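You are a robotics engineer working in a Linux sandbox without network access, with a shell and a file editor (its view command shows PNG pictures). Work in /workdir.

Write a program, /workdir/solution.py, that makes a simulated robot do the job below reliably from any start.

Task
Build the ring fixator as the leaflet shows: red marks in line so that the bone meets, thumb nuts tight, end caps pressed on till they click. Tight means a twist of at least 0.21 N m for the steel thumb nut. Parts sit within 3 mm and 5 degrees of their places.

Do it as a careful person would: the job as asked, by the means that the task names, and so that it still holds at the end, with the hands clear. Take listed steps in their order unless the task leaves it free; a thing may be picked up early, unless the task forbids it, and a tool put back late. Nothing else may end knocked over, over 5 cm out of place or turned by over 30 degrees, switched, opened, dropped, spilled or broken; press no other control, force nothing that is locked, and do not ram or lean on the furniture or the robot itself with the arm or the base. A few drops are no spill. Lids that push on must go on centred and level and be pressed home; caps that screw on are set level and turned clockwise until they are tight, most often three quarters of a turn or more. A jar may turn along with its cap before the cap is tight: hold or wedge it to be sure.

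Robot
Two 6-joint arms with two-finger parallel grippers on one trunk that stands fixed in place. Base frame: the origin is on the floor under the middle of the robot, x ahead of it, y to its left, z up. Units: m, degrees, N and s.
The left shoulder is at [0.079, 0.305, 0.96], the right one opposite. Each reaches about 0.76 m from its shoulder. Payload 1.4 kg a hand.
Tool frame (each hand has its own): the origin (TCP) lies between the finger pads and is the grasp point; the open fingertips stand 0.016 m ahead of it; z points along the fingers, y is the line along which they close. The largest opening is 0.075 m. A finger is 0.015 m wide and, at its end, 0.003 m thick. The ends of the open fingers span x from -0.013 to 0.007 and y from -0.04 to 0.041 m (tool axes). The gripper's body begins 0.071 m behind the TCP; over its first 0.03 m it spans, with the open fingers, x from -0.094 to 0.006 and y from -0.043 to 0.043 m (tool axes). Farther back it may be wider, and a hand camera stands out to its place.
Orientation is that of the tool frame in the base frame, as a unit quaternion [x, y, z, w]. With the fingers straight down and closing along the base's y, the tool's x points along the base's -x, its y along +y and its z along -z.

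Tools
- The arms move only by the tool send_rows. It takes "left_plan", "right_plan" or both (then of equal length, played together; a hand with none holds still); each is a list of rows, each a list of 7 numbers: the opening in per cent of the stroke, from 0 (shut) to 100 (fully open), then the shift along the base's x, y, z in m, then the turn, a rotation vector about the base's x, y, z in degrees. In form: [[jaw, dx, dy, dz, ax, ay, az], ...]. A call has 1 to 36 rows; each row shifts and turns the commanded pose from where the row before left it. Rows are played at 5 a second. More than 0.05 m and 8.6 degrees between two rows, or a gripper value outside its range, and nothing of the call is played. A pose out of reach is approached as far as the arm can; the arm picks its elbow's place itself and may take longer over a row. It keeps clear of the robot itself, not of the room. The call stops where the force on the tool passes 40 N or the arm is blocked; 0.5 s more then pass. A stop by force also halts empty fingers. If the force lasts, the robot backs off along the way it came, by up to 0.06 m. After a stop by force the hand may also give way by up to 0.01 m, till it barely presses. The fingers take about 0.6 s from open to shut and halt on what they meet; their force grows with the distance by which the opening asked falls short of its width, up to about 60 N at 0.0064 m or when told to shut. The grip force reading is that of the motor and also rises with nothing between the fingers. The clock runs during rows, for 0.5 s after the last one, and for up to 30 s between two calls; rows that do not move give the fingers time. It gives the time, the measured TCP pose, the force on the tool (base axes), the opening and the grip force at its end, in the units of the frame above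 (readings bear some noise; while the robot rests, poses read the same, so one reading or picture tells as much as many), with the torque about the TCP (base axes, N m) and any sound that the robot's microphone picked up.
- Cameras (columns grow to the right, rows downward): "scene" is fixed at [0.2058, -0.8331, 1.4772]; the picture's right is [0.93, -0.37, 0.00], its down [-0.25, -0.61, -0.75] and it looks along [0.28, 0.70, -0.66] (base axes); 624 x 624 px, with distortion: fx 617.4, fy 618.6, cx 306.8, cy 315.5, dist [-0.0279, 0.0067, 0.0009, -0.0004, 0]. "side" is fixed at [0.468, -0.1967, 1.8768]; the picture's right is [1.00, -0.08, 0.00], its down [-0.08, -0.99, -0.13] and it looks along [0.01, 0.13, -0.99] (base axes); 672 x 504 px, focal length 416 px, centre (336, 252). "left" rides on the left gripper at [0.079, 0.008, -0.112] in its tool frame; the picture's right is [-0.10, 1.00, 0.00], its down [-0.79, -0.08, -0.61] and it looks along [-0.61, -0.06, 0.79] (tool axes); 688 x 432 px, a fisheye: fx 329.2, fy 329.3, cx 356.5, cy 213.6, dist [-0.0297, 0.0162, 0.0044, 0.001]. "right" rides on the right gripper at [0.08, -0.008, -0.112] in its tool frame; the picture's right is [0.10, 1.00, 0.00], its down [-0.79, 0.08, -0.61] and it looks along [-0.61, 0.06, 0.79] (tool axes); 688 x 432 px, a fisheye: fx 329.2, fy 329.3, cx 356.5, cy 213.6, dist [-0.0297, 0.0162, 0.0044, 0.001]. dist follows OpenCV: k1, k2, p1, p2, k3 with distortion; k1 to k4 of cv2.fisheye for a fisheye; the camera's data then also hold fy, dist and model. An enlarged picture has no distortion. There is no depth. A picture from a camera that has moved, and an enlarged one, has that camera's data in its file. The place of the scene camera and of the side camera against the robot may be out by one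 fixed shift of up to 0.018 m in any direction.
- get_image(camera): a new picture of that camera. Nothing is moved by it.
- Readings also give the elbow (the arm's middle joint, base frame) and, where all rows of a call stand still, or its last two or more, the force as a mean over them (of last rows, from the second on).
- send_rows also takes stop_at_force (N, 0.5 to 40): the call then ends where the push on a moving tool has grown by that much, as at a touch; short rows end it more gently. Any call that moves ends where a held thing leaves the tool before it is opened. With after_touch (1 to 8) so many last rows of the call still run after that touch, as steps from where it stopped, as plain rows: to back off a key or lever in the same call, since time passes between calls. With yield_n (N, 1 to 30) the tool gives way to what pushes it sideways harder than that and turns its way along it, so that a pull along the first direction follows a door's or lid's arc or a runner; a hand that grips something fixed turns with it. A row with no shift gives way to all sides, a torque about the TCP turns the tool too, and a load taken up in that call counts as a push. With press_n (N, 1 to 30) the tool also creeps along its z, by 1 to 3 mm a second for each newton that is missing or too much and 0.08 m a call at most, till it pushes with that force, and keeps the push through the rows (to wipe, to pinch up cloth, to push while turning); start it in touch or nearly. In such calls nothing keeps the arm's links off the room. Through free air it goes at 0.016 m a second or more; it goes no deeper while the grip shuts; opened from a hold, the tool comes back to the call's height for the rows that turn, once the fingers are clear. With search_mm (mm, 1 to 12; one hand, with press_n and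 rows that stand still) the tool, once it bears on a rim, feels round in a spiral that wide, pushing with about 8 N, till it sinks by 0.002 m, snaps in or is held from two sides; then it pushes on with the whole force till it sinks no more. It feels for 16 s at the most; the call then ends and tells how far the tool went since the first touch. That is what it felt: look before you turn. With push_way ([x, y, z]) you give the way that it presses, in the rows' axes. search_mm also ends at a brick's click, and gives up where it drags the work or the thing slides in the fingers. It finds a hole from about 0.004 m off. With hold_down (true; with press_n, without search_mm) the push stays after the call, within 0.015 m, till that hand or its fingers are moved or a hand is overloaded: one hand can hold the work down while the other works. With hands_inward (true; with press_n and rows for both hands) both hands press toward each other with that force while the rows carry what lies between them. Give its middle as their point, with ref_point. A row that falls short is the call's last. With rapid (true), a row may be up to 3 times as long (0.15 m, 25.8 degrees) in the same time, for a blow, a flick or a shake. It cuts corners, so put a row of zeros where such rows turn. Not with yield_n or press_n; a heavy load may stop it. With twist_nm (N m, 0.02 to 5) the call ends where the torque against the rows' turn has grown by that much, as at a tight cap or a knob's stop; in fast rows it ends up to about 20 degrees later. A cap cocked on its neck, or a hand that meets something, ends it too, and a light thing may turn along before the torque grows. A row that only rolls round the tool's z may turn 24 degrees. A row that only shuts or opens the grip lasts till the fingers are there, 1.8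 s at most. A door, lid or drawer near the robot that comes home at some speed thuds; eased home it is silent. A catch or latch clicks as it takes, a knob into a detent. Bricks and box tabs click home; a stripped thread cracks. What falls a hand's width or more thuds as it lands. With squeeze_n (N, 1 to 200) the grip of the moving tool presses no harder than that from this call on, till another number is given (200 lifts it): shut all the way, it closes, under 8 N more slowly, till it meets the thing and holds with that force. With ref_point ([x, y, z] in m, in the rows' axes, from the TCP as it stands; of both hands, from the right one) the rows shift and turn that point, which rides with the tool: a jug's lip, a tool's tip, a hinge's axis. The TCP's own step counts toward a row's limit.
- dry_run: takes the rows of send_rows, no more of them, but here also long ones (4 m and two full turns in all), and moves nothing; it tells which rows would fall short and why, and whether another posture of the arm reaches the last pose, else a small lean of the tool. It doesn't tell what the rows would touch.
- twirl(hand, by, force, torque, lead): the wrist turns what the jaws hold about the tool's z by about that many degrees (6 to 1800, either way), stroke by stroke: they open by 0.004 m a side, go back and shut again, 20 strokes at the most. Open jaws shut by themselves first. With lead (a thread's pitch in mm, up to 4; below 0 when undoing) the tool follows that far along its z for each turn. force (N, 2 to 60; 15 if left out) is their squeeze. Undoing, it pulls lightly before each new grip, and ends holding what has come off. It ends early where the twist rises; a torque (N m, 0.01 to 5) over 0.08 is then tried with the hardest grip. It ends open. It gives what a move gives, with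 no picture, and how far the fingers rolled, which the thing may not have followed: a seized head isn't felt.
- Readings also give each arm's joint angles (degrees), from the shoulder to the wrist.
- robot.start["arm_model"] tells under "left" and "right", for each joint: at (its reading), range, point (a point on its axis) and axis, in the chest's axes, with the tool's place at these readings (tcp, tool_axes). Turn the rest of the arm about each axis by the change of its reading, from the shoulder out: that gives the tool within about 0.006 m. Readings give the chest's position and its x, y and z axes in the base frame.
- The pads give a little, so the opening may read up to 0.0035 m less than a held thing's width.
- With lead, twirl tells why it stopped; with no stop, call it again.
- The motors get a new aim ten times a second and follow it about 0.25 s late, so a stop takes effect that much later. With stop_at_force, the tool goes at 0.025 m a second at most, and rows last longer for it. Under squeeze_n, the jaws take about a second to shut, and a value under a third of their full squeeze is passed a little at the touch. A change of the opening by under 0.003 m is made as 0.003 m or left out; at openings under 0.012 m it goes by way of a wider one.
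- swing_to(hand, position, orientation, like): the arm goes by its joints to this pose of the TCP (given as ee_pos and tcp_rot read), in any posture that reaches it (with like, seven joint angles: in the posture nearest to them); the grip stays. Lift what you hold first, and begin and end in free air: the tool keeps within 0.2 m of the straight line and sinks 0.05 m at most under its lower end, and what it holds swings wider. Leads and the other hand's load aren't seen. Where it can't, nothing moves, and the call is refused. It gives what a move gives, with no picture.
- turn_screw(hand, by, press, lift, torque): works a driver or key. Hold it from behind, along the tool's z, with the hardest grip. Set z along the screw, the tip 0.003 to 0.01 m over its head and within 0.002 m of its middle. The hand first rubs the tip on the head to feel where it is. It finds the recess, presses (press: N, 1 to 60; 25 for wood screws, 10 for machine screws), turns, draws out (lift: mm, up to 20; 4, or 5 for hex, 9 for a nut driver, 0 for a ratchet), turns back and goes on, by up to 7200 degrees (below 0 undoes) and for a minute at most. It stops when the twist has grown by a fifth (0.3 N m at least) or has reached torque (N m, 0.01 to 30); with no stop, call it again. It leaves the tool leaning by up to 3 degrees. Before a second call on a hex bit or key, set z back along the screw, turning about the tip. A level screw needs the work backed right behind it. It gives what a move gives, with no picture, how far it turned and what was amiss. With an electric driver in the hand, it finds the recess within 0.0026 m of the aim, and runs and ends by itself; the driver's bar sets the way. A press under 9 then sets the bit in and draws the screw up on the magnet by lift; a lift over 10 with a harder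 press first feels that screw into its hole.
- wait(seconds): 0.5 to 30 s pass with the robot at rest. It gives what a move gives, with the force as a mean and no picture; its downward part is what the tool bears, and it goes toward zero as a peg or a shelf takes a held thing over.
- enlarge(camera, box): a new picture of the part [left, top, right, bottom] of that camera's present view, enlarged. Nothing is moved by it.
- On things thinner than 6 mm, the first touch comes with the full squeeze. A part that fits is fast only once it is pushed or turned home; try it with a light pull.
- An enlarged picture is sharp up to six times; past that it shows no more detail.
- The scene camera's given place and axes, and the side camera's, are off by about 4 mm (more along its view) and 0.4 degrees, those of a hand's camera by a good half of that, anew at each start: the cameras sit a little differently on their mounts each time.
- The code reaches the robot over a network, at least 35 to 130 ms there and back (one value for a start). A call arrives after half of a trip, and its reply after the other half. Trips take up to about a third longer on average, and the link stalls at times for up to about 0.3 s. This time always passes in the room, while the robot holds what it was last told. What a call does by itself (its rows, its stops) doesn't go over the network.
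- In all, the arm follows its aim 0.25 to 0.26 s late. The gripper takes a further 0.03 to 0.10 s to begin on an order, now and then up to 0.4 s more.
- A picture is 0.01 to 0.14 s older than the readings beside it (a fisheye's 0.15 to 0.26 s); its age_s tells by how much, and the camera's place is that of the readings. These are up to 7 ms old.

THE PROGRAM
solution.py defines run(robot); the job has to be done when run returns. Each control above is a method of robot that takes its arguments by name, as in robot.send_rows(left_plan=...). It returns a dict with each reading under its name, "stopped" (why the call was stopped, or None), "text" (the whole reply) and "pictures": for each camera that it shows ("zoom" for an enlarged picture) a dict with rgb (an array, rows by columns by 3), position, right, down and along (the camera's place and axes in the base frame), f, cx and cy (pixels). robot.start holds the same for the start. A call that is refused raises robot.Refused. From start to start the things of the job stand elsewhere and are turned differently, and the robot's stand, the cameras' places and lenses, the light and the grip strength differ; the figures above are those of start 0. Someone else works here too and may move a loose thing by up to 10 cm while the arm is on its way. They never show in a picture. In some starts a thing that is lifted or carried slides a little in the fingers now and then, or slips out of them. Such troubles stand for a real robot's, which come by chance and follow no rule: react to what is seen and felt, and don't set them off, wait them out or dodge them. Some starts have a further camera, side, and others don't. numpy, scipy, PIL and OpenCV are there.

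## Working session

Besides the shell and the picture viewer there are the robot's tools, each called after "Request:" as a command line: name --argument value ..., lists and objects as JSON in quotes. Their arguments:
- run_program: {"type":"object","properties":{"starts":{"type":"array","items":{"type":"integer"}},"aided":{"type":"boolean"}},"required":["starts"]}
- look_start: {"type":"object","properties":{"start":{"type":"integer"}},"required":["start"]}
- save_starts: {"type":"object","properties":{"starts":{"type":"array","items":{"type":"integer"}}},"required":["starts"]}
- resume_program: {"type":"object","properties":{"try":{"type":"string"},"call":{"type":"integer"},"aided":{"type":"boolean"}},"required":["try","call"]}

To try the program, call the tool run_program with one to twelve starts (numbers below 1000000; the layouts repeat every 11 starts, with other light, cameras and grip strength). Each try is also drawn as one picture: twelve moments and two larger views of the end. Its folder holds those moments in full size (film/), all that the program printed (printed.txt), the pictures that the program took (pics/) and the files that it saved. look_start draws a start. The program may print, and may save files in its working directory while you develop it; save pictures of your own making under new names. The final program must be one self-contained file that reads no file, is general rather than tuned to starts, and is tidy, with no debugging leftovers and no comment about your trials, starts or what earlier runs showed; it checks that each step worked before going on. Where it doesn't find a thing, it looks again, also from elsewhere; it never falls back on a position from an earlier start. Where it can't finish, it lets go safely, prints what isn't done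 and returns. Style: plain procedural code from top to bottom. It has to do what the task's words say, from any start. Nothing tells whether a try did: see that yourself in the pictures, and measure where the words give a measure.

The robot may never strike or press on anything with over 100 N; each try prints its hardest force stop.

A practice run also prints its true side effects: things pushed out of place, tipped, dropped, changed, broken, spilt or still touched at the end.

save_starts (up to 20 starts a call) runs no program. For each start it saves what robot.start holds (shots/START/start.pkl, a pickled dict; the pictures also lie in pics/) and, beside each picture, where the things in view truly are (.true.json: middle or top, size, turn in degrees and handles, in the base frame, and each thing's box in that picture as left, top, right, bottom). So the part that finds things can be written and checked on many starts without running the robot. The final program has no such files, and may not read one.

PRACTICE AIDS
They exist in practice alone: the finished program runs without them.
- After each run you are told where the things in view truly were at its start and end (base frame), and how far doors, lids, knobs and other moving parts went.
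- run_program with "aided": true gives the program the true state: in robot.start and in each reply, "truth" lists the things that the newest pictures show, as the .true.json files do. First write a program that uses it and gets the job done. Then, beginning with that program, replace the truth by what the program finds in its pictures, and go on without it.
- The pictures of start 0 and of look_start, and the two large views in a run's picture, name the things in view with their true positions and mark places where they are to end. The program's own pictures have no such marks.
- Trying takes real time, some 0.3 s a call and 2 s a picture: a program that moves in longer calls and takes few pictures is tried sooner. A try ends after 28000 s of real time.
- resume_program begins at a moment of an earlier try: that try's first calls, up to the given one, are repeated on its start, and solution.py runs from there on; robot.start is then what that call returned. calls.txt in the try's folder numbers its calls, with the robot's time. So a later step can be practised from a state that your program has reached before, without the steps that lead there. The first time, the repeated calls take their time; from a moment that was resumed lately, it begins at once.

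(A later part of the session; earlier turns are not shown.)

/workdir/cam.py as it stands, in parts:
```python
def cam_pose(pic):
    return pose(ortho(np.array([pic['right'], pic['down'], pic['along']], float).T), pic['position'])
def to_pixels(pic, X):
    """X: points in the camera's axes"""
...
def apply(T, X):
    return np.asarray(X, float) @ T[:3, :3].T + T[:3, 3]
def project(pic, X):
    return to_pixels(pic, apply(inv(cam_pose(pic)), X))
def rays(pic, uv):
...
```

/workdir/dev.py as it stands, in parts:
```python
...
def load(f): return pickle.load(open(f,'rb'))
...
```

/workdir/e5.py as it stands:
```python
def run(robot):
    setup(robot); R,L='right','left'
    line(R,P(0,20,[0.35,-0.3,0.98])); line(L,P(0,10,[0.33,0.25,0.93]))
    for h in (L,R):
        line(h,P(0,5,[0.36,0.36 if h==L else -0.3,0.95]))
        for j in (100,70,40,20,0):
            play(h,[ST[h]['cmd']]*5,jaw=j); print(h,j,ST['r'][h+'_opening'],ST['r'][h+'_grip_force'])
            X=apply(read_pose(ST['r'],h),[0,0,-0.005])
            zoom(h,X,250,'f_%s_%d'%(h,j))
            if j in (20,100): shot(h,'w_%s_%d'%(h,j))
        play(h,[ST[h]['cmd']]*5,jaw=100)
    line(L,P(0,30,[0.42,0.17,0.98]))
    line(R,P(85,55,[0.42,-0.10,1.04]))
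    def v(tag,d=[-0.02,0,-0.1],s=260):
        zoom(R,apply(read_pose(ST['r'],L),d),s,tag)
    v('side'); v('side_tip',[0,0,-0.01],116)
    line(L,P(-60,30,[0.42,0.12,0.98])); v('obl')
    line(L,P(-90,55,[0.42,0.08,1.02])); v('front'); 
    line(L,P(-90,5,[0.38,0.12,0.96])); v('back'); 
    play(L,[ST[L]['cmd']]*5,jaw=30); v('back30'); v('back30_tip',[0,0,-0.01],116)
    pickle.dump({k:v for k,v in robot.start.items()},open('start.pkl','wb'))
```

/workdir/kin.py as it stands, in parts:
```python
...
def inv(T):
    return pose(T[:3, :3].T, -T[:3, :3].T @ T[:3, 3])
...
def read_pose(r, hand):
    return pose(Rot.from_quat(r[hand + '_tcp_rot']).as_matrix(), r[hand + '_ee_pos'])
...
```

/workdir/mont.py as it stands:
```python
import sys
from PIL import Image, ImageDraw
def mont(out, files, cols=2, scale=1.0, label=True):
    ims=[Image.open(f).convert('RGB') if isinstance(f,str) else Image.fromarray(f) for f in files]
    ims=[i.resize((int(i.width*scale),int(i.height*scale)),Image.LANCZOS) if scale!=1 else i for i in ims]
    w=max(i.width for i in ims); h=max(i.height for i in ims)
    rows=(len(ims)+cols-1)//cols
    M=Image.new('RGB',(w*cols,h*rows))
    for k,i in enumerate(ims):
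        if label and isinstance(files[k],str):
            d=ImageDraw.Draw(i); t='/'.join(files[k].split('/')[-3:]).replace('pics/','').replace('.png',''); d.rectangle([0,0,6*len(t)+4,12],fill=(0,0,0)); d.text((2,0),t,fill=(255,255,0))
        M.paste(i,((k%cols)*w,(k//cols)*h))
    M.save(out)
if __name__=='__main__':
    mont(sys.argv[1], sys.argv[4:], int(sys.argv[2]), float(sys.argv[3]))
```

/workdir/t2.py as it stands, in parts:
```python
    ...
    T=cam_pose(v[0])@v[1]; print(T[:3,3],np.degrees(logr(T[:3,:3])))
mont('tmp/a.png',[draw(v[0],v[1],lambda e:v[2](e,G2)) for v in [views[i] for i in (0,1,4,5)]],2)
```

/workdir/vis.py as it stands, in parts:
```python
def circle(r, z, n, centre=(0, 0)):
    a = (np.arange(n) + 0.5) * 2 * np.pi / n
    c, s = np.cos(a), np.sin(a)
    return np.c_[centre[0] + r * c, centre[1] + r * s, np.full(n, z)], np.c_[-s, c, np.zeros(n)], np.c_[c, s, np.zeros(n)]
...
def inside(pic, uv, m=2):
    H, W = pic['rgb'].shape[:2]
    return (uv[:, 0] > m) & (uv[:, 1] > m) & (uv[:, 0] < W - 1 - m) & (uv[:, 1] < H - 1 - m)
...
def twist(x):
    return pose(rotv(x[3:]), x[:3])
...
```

```bash
cd /workdir; cat > t6.py << 'EOF'
from dev import *
D='runs/007_start3/'; ims=[]
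for f in ['side','side_tip','obl','front','back','back30']:
    pic,r=load(D+f+'.pkl'); T=read_pose(r,'left'); im=pic['rgb'].copy(); im=(255*(im/255.)**0.6).astype(np.uint8)
    st=0.01 if 'tip' in f else 0.05
    if f.startswith('side'):
        y=-0.04 if 'tip' in f else 0
        pts=[(x,y,z) for x in np.arange(-3,3)*st for z in np.arange(-5,3)*st]
    elif f=='obl': pts=[]
    else: pts=[(-0.04,y,z) for y in np.arange(-2,3)*st for z in np.arange(-5,1)*st]
    for p in pts:
        u,v=project(pic,apply(T,p)); cv2.circle(im,(int(u),int(v)),2,(255,0,0),-1); cv2.putText(im,'%d,%d'%(round(1000*(p[0] if f.startswith('side') else p[1])),round(1000*p[2])),(int(u)+2,int(v)),0,0.35,(255,255,0),1)
    ims.append(im)
mont('tmp/a.png',ims,3,0.8)
mont('tmp/b.png',[load(D+'f_left_%d.pkl'%j)[0]['rgb'] for j in (100,40,20)],3,0.75)
EOF
python3 t6.py
```

```text
(no output)
```

View /workdir/tmp/a.png

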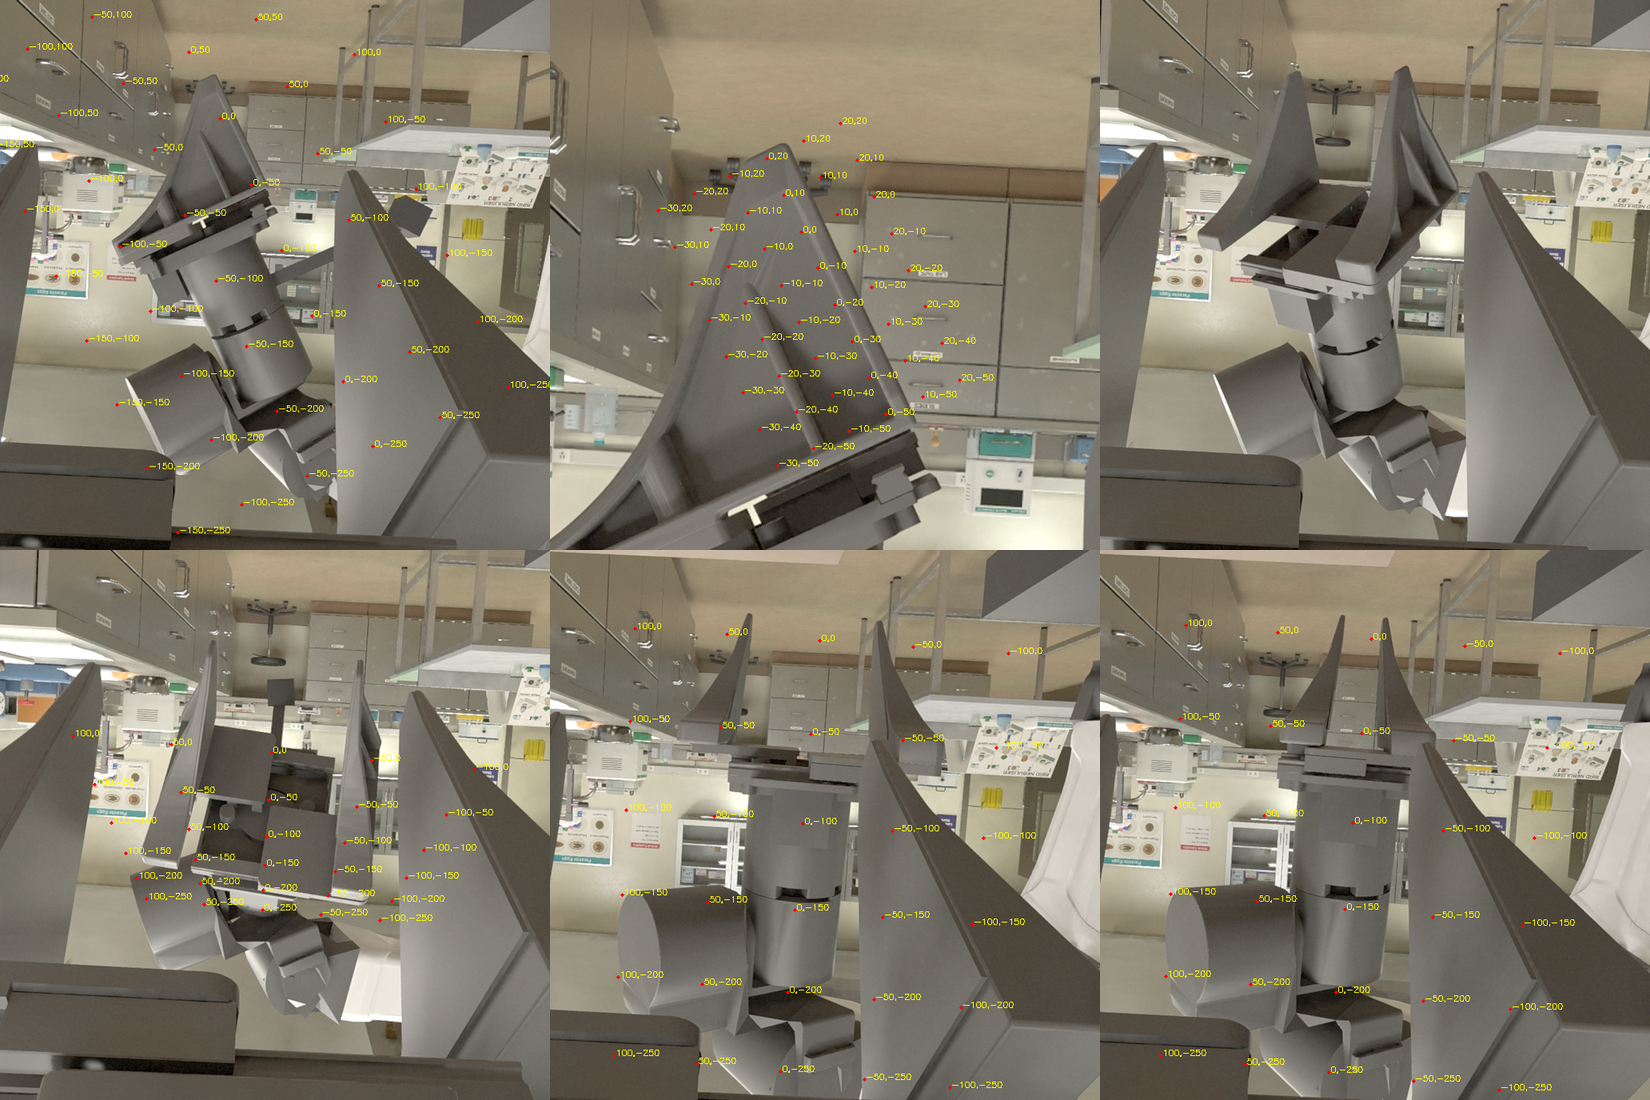

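View /workdir/tmp/b.png

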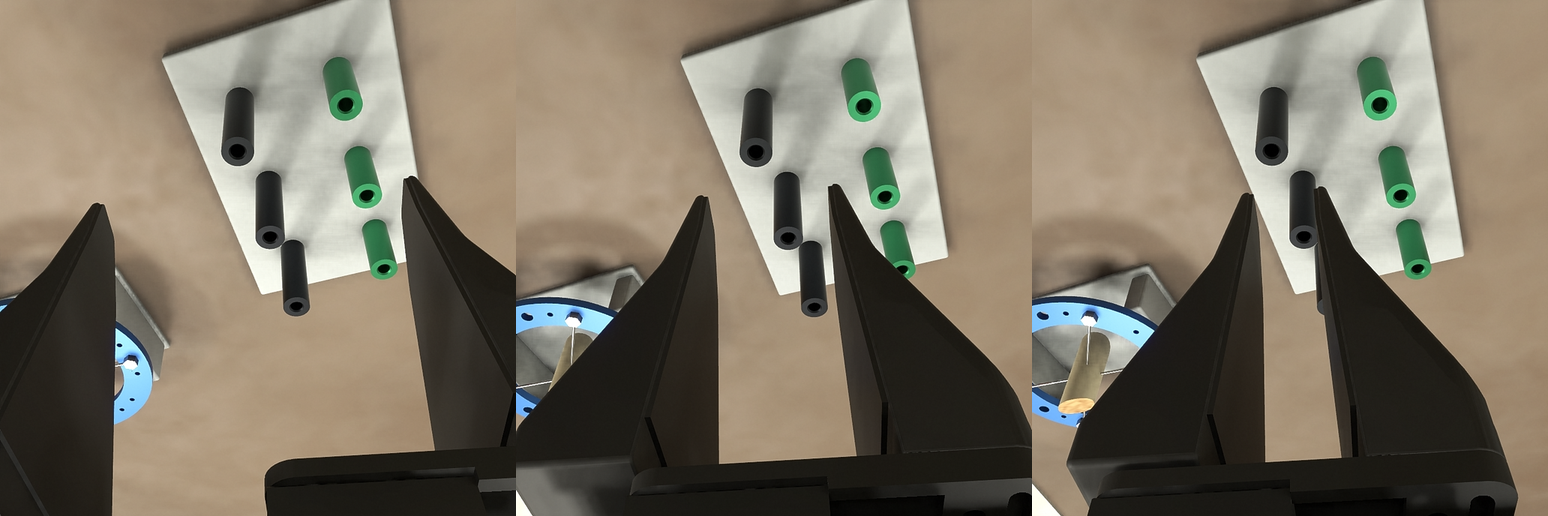

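```bash
cd /workdir; cat > t7.py << 'EOF'
from dev import *
import glob
from scipy.optimize import least_squares
res=[]; pts={'in':[], 'out':[]}
for D in sorted(glob.glob('runs/007_*/')):
  S=load(D+'start.pkl')
  for h in ('left','right'):
    M=inv(read_pose(S,h))@cam_pose(S['pictures'][h]); obs=[]; cons=[]
    for j in (100,70,40):
        pic,r=load(D+'f_%s_%d.pkl'%(h,j)); w=r[h+'_opening']
        g=cv2.GaussianBlur(pic['rgb'].astype(np.float32).max(2),(0,0),0.7); g=cv2.resize(g,None,fx=4,fy=4,interpolation=cv2.INTER_CUBIC)
        for s in (-1,1):
            uv=to_pixels(pic,apply(inv(M),[0.006,s*(w/2+0.001),0.016])); uv2=to_pixels(pic,apply(inv(M),[0.006,s*(w/2+0.003),-0.02]))
            u,v=(uv*4).astype(int); roi=g[v-120:v+200,u-160:u+160]; th=(np.percentile(roi,8)+np.percentile(roi,70))/2
            n,lab=cv2.connectedComponents((g<th).astype(np.uint8)); L=lab[int(uv2[1]*4),int(uv2[0]*4)]
            if L==0: continue
            c=max(cv2.findContours((lab==L).astype(np.uint8),cv2.RETR_EXTERNAL,cv2.CHAIN_APPROX_NONE)[0],key=len)[:,0].astype(float); c=(c+0.5)/4-0.5
            near=c[np.linalg.norm(c-uv,axis=1)<35]
            if len(near)==0: continue
            top=near[near[:,1]<near[:,1].min()+0.8].mean(0)
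            if (np.abs(near[:,1]-top[1]-10)<0.2).sum()>8: continue
            obs.append((pic,top,np.array([0.006,s*(w/2+0.001),0.016]))); cons.append((pic,c,top,s,w))
    f=lambda x:np.r_[np.concatenate([to_pixels(p,apply(inv(twist(x)@M),X))-t for p,t,X in obs]),x[3:]/0.004]
    o=least_squares(f,np.zeros(6),loss='soft_l1',x_scale=0.001); M2=twist(o.x)@M
    print(D,h,len(obs),np.round(o.x[:3]*1000,1),np.round(np.degrees(o.x[3:]),2),np.abs(o.fun[:-3]).max().round(1), np.round(M[:3,3],4))
    if np.abs(o.fun[:-3]).max()>2.5: continue
    for pic,c,top,s,w in cons:
        c=c[::6]; c=c[(c[:,1]>top[1]-1)&(c[:,1]<top[1]+330)&(np.abs(c[:,0]-top[0])<260)&inside(pic,c)]
        d=rays(pic,c)@M2[:3,:3].T; e=M2[:3,3]
        Xo=e+d*((0.006-e[0])/d[:,0])[:,None]; Xi=e+d*((s*w/2-e[1])/d[:,1])[:,None]
        out=s*Xo[:,1]>w/2+0.001
        pts['out'].append(np.c_[s*Xo[out,1]-w/2,Xo[out,2]])
        if w>0.05: pts['in'].append(Xi[~out][:,[0,2]])
o=np.vstack(pts['out']); i=np.vstack(pts['in'])
print('outer: z, thickness'); 
for z in [0.0158,0.0155,0.015,0.014,0.012,0.009,0.006,0.003,0,-0.003,-0.006,-0.009,-0.012,-0.018,-0.024,-0.03,-0.036,-0.042]:
    k=np.abs(o[:,1]-z)<0.0002; print(z,np.round(np.percentile(o[k,0],[25,50,75])*1000,2) if k.any() else '')
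print('inner: x, z')
for x in [0.005,0.004,0.002,0,-0.002,-0.004,-0.006,-0.008,-0.01,-0.014,-0.018,-0.024,-0.03,-0.04,-0.05,-0.06]:
    k=np.abs(i[:,0]-x)<0.0004; print(x,np.round(np.percentile(i[k,1],[25,50,75])*1000,2) if k.any() else '')
EOF
python3 t7.py
```

```text
runs/007_start10/ left 6 [-3.2 -0.3  3.2] [ 0.08  0.   -3.46] 22.3 [ 0.0788  0.0083 -0.1128]
runs/007_start10/ right 6 [-2.8  1.3  5.8] [-0.03  0.    0.06] 2.2 [ 0.0788 -0.0079 -0.1128]
runs/007_start2/ left 6 [-1.9  0.8  5.8] [0.03 0.   0.02] 36.6 [ 0.0789  0.0072 -0.1124]
runs/007_start2/ right 5 [-4.5  1.1  8. ] [ 0.04  0.   -0.33] 40.7 [ 0.0793 -0.0084 -0.1127]
runs/007_start3/ left 6 [-4.4 -0.5  2.2] [-0.12  0.    4.76] 19.8 [ 0.0793  0.0069 -0.1127]
runs/007_start3/ right 6 [-2.9  2.7  7.8] [ 0.04  0.   -0.08] 2.6 [ 0.0799 -0.0085 -0.1127]
runs/007_start4/ left 6 [-2.7 -1.8  6.4] [ 0.09  0.   -0.99] 35.9 [ 0.0786  0.007  -0.1129]
runs/007_start4/ right 6 [-3.7  1.8  3.9] [ 0.05  0.   -0.1 ] 2.0 [ 0.0799 -0.009  -0.1132]
runs/007_start7/ left 6 [-2.1  1.7  6.6] [ 0.01  0.   -0.03] 27.7 [ 0.0799  0.0069 -0.1125]
runs/007_start7/ right 5 [1.2 0.5 0.5] [-0.05  0.    0.11] 40.7 [ 0.0804 -0.008  -0.1126]
runs/007_start8/ left 4 [-2.8 -1.9  4.1] [ 0.08 -0.   -0.06] 3.7 [ 0.0805  0.0078 -0.1125]
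runs/007_start8/ right 6 [-3.8 -1.4  7.1] [ 0.02  0.   -0.02] 26.5 [ 0.0801 -0.0073 -0.1127]
outer: z, thickness
0.0158 [1.32 1.59 1.78]
0.0155 [1.65 1.9  2.02]
0.015 [1.93 2.17 2.26]
0.014 [2.15 2.38 2.53]
0.012 [2.52 2.72 2.89]
0.009 [3.27 5.55 9.23]
0.006 [3.6  3.93 5.4 ]
0.003 [4.03 4.36 4.59]
0 [4.5  4.89 5.  ]
-0.003 [5.14 5.48 5.7 ]
-0.006 [5.6  5.83 6.04]
-0.009 [6.19 6.3  6.57]
-0.012 [7.04 7.22 7.54]
-0.018 [ 9.7   9.96 10.23]
-0.024 [12.32 12.54 12.87]
-0.03 [14.9  15.21 15.43]
-0.036 [17.59 17.7  17.92]
-0.042 [20.05 20.29 20.47]
inner: x, z
0.005 [16.74 17.14 17.25]
0.004 [17.92 18.3  18.51]
0.002 [18.5  18.91 20.64]
0 [18.53 19.88 20.65]
-0.002 [18.86 20.48 20.68]
-0.004 [18.41 20.03 20.7 ]
-0.006 [18.22 18.84 20.54]
-0.008 [16.41 17.69 19.97]
-0.01 [14.3  17.16 18.37]
-0.014 [10.12 12.88 13.68]
-0.018 [5.53 8.14 9.31]
-0.024 [-2.37 -0.92  0.92]
-0.03 [-14.11 -11.8   -9.69]
-0.04 [ 8.94 12.69 16.29]
-0.05 [19.63 20.54 23.45]
-0.06 [32.71 34.74 37.37]
```

```bash
cd /workdir && ls && wc -l *.py && cat kin.py cam.py xlib.py
```

```text
cam.py
dev.py
e1.py
e2.py
e3.py
e4.py
e5.py
kin.py
models.py
mont.py
pics
runs
shots
solution.py
start0
t1.py
t2.py
t3.py
t4.py
t5.py
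t6.py
t7.py
tmp
vis.py
xlib.py
   31 cam.py
   41 dev.py
   31 e1.py
   29 e2.py
   34 e3.py
   26 e4.py
   21 e5.py
   57 kin.py
   24 models.py
   15 mont.py
  158 solution.py
   35 t1.py
   29 t2.py
   14 t3.py
   46 t4.py
    5 t5.py
   15 t6.py
   40 t7.py
  111 vis.py
   49 xlib.py
  811 total
import numpy as np, cv2, time, pickle
from scipy.spatial.transform import Rotation as Rot

J6 = [0, 1, 3, 4, 5, 6]
def rotv(v):
    return cv2.Rodrigues(np.asarray(v, float))[0]
def logr(R):
    return Rot.from_matrix(R).as_rotvec()
def unit(v):
    v = np.asarray(v, float); return v / np.linalg.norm(v)
def pose(R, p):
    T = np.eye(4); T[:3, :3] = R; T[:3, 3] = p; return T
def inv(T):
    return pose(T[:3, :3].T, -T[:3, :3].T @ T[:3, 3])
def ortho(R):
    u, _, v = np.linalg.svd(R); return u @ v
def make_arm(start, hand):
    m = start['arm_model'][hand]
    C = ortho(np.array(start['chest axes'], float).T); c = np.array(start['chest position'], float)
    return dict(hand=hand, q0=np.radians(np.array(m['at'], float)[J6]),
                lim=np.radians(np.array(m['range'], float)[J6]),
                pts=np.array(m['point'], float)[J6] @ C.T + c,
                axs=np.array([unit(C @ a) for a in np.array(m['axis'], float)[J6]]),
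                T0=pose(ortho(C @ np.array(m['tool_axes'], float).T), C @ np.array(m['tcp']) + c))
def fk(arm, q, full=False):
    R = np.eye(3); p = np.zeros(3); P = []; A = []
    for i in range(6):
        P.append(R @ arm['pts'][i] + p); A.append(R @ arm['axs'][i])
        Ri = rotv(arm['axs'][i] * (q[i] - arm['q0'][i]))
        p = R @ (arm['pts'][i] - Ri @ arm['pts'][i]) + p; R = R @ Ri
    T = pose(R, p) @ arm['T0']
    if not full: return T
    P = np.array(P); A = np.array(A)
    return T, np.vstack([np.cross(A, T[:3, 3] - P).T, A.T]), P
def ik(arm, T, q):
    q = np.array(q, float)
    for _ in range(60):
        F, J, _ = fk(arm, q, True)
        e = np.r_[T[:3, 3] - F[:3, 3], 0.2 * logr(T[:3, :3] @ F[:3, :3].T)]
        if np.linalg.norm(e) < 2e-6: break
        J[3:] *= 0.2
        d = np.linalg.solve(J.T @ J + 1e-5 * np.eye(6), J.T @ e)
        q = np.clip(q + d / max(1, np.abs(d).max() / 0.3), arm['lim'][:, 0], arm['lim'][:, 1])
        q[2] = max(q[2], np.radians(16))
    return q, np.linalg.norm(e)
def tool_rot(yaw, tilt):
    """yaw: heading of the hand, tilt: fingers swung from straight down toward the heading (degrees)"""
    return rotv([0, 0, np.radians(yaw)]) @ rotv([0, -np.radians(tilt), 0]) @ np.diag([-1., 1, -1])
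def read_pose(r, hand):
    return pose(Rot.from_quat(r[hand + '_tcp_rot']).as_matrix(), r[hand + '_ee_pos'])
def read_q(r, hand):
    return np.radians(np.array(r[hand + '_joint angles'], float)[J6])
def joints(arm, r):
    q0 = read_q(r, arm['hand']); T = read_pose(r, arm['hand'])
    F, J, _ = fk(arm, q0, True); e = np.r_[T[:3, 3] - F[:3, 3], logr(T[:3, :3] @ F[:3, :3].T)]
    W = np.r_[[1e4] * 3, [1e3] * 3]
    return q0 + np.linalg.lstsq(np.vstack([J * W[:, None], np.eye(6) * 1e3]), np.r_[e * W, np.zeros(6)], rcond=None)[0]

def cam_pose(pic):
    return pose(ortho(np.array([pic['right'], pic['down'], pic['along']], float).T), pic['position'])
def to_pixels(pic, X):
    """X: points in the camera's axes"""
    X = np.asarray(X, float)
    x, y, z = X[..., 0], X[..., 1], X[..., 2]
    k = pic.get('dist')
    if pic.get('model') == 'fisheye':
        r = np.hypot(x, y) + 1e-12; t = np.arctan2(r, z); t2 = t * t
        s = t * (1 + t2 * (k[0] + t2 * (k[1] + t2 * (k[2] + t2 * k[3])))) / r
        a, b = x * s, y * s
    else:
        z = np.maximum(z, 1e-4); a, b = x / z, y / z
        if k is not None:
            r2 = np.minimum(a * a + b * b, 2); s = 1 + r2 * (k[0] + r2 * (k[1] + r2 * k[4]))
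            a, b = (a * s + 2 * k[2] * a * b + k[3] * (r2 + 2 * a * a), b * s + k[2] * (r2 + 2 * b * b) + 2 * k[3] * a * b)
    return np.stack([pic['cx'] + pic['f'] * a, pic['cy'] + pic.get('fy', pic['f']) * b], -1)
def apply(T, X):
    return np.asarray(X, float) @ T[:3, :3].T + T[:3, 3]
def project(pic, X):
    return to_pixels(pic, apply(inv(cam_pose(pic)), X))
def rays(pic, uv):
    uv = np.asarray(uv, float).reshape(-1, 1, 2)
    K = np.array([[pic['f'], 0, pic['cx']], [0, pic.get('fy', pic['f']), pic['cy']], [0, 0, 1.]])
    if pic.get('model') == 'fisheye':
        n = cv2.fisheye.undistortPoints(uv, K, np.array(pic['dist'], float))
    else:
        n = cv2.undistortPoints(uv, K, None if pic.get('dist') is None else np.array(pic['dist'], float))
    d = np.c_[n.reshape(-1, 2), np.ones(len(uv))]
    return d / np.linalg.norm(d, axis=1)[:, None]

ST = {}
LOG = []
def setup(robot):
    S = robot.start; ST['robot'] = robot; ST['r'] = S
    for h in ('left', 'right'):
        a = make_arm(S, h); a['cmd'] = read_pose(S, h); a['q'] = ik(a, a['cmd'], read_q(S, h))[0]; a['jaw'] = 100
        a['mount'] = inv(read_pose(S, h)) @ cam_pose(S['pictures'][h]); a['lens'] = S['pictures'][h]
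        ST[h] = a
def note(r, tag=''):
    ST['r'] = r
    LOG.append((tag, {k: v for k, v in r.items() if k != 'pictures'}))
    return r
def play(h, Ts, jaw=None, **kw):
    a = ST[h]
    if jaw is not None: a['jaw'] = jaw
    rows = []; C = a['cmd']
    for T in Ts:
        rows.append([float(a['jaw'])] + [float(x) for x in T[:3, 3] - C[:3, 3]] + [float(x) for x in np.degrees(logr(T[:3, :3] @ C[:3, :3].T))]); C = T
    for i in range(0, len(rows), 36):
        r = note(ST['robot'].send_rows(**{h + '_plan': rows[i:i + 36]}, **kw))
        if r['stopped']: print('STOPPED', r['stopped']); break
    a['cmd'] = C.copy(); a['q'] = ik(a, C, a['q'])[0]
    return r
def line(h, T, step=0.025, turn=6, hold=0, **kw):
    C = ST[h]['cmd']; d = T[:3, 3] - C[:3, 3]; w = logr(T[:3, :3] @ C[:3, :3].T)
    n = int(max(1, np.ceil(np.linalg.norm(d) / step), np.ceil(np.degrees(np.linalg.norm(w)) / turn)))
    q, e = ik(ST[h], T, ST[h]['q'])
    if e > 1e-3: print('UNREACHABLE', h, T[:3, 3], e)
    return play(h, [pose(rotv(w * k / n) @ C[:3, :3], C[:3, 3] + d * k / n) for k in range(1, n + 1)] + [T] * hold, **kw)
def lens_now(c):
    if c in ('left', 'right'):
        T = read_pose(ST['r'], c) @ ST[c]['mount']; p = dict(ST[c]['lens'])
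        p.update(position=T[:3, 3], right=T[:3, 0], down=T[:3, 1], along=T[:3, 2]); return p
    return ST['robot'].start['pictures'][c]
PICS = []
def keep(p, tag):
    from PIL import Image
    Image.fromarray(p['rgb']).save('%s.png' % tag)
    pickle.dump((dict(p), {k: v for k, v in ST['r'].items() if k not in ('pictures', 'arm_model')}), open('%s.pkl' % tag, 'wb'))
    return p
def shot(c, tag):
    return keep(ST['robot'].get_image(camera=c)['pictures'][c], tag)
def zoom(c, X, size, tag):
    p = lens_now(c); u, v = project(p, X); H, W = p['rgb'].shape[:2]
    s = size / 2
    u = np.clip(u, s, W - s); v = np.clip(v, s, H - s)
    return keep(ST['robot'].enlarge(camera=c, box=[int(u - s), int(v - s), int(u + s), int(v + s)])['pictures']['zoom'], tag)
def P(yaw, tilt, p): return pose(tool_rot(yaw, tilt), p)
```

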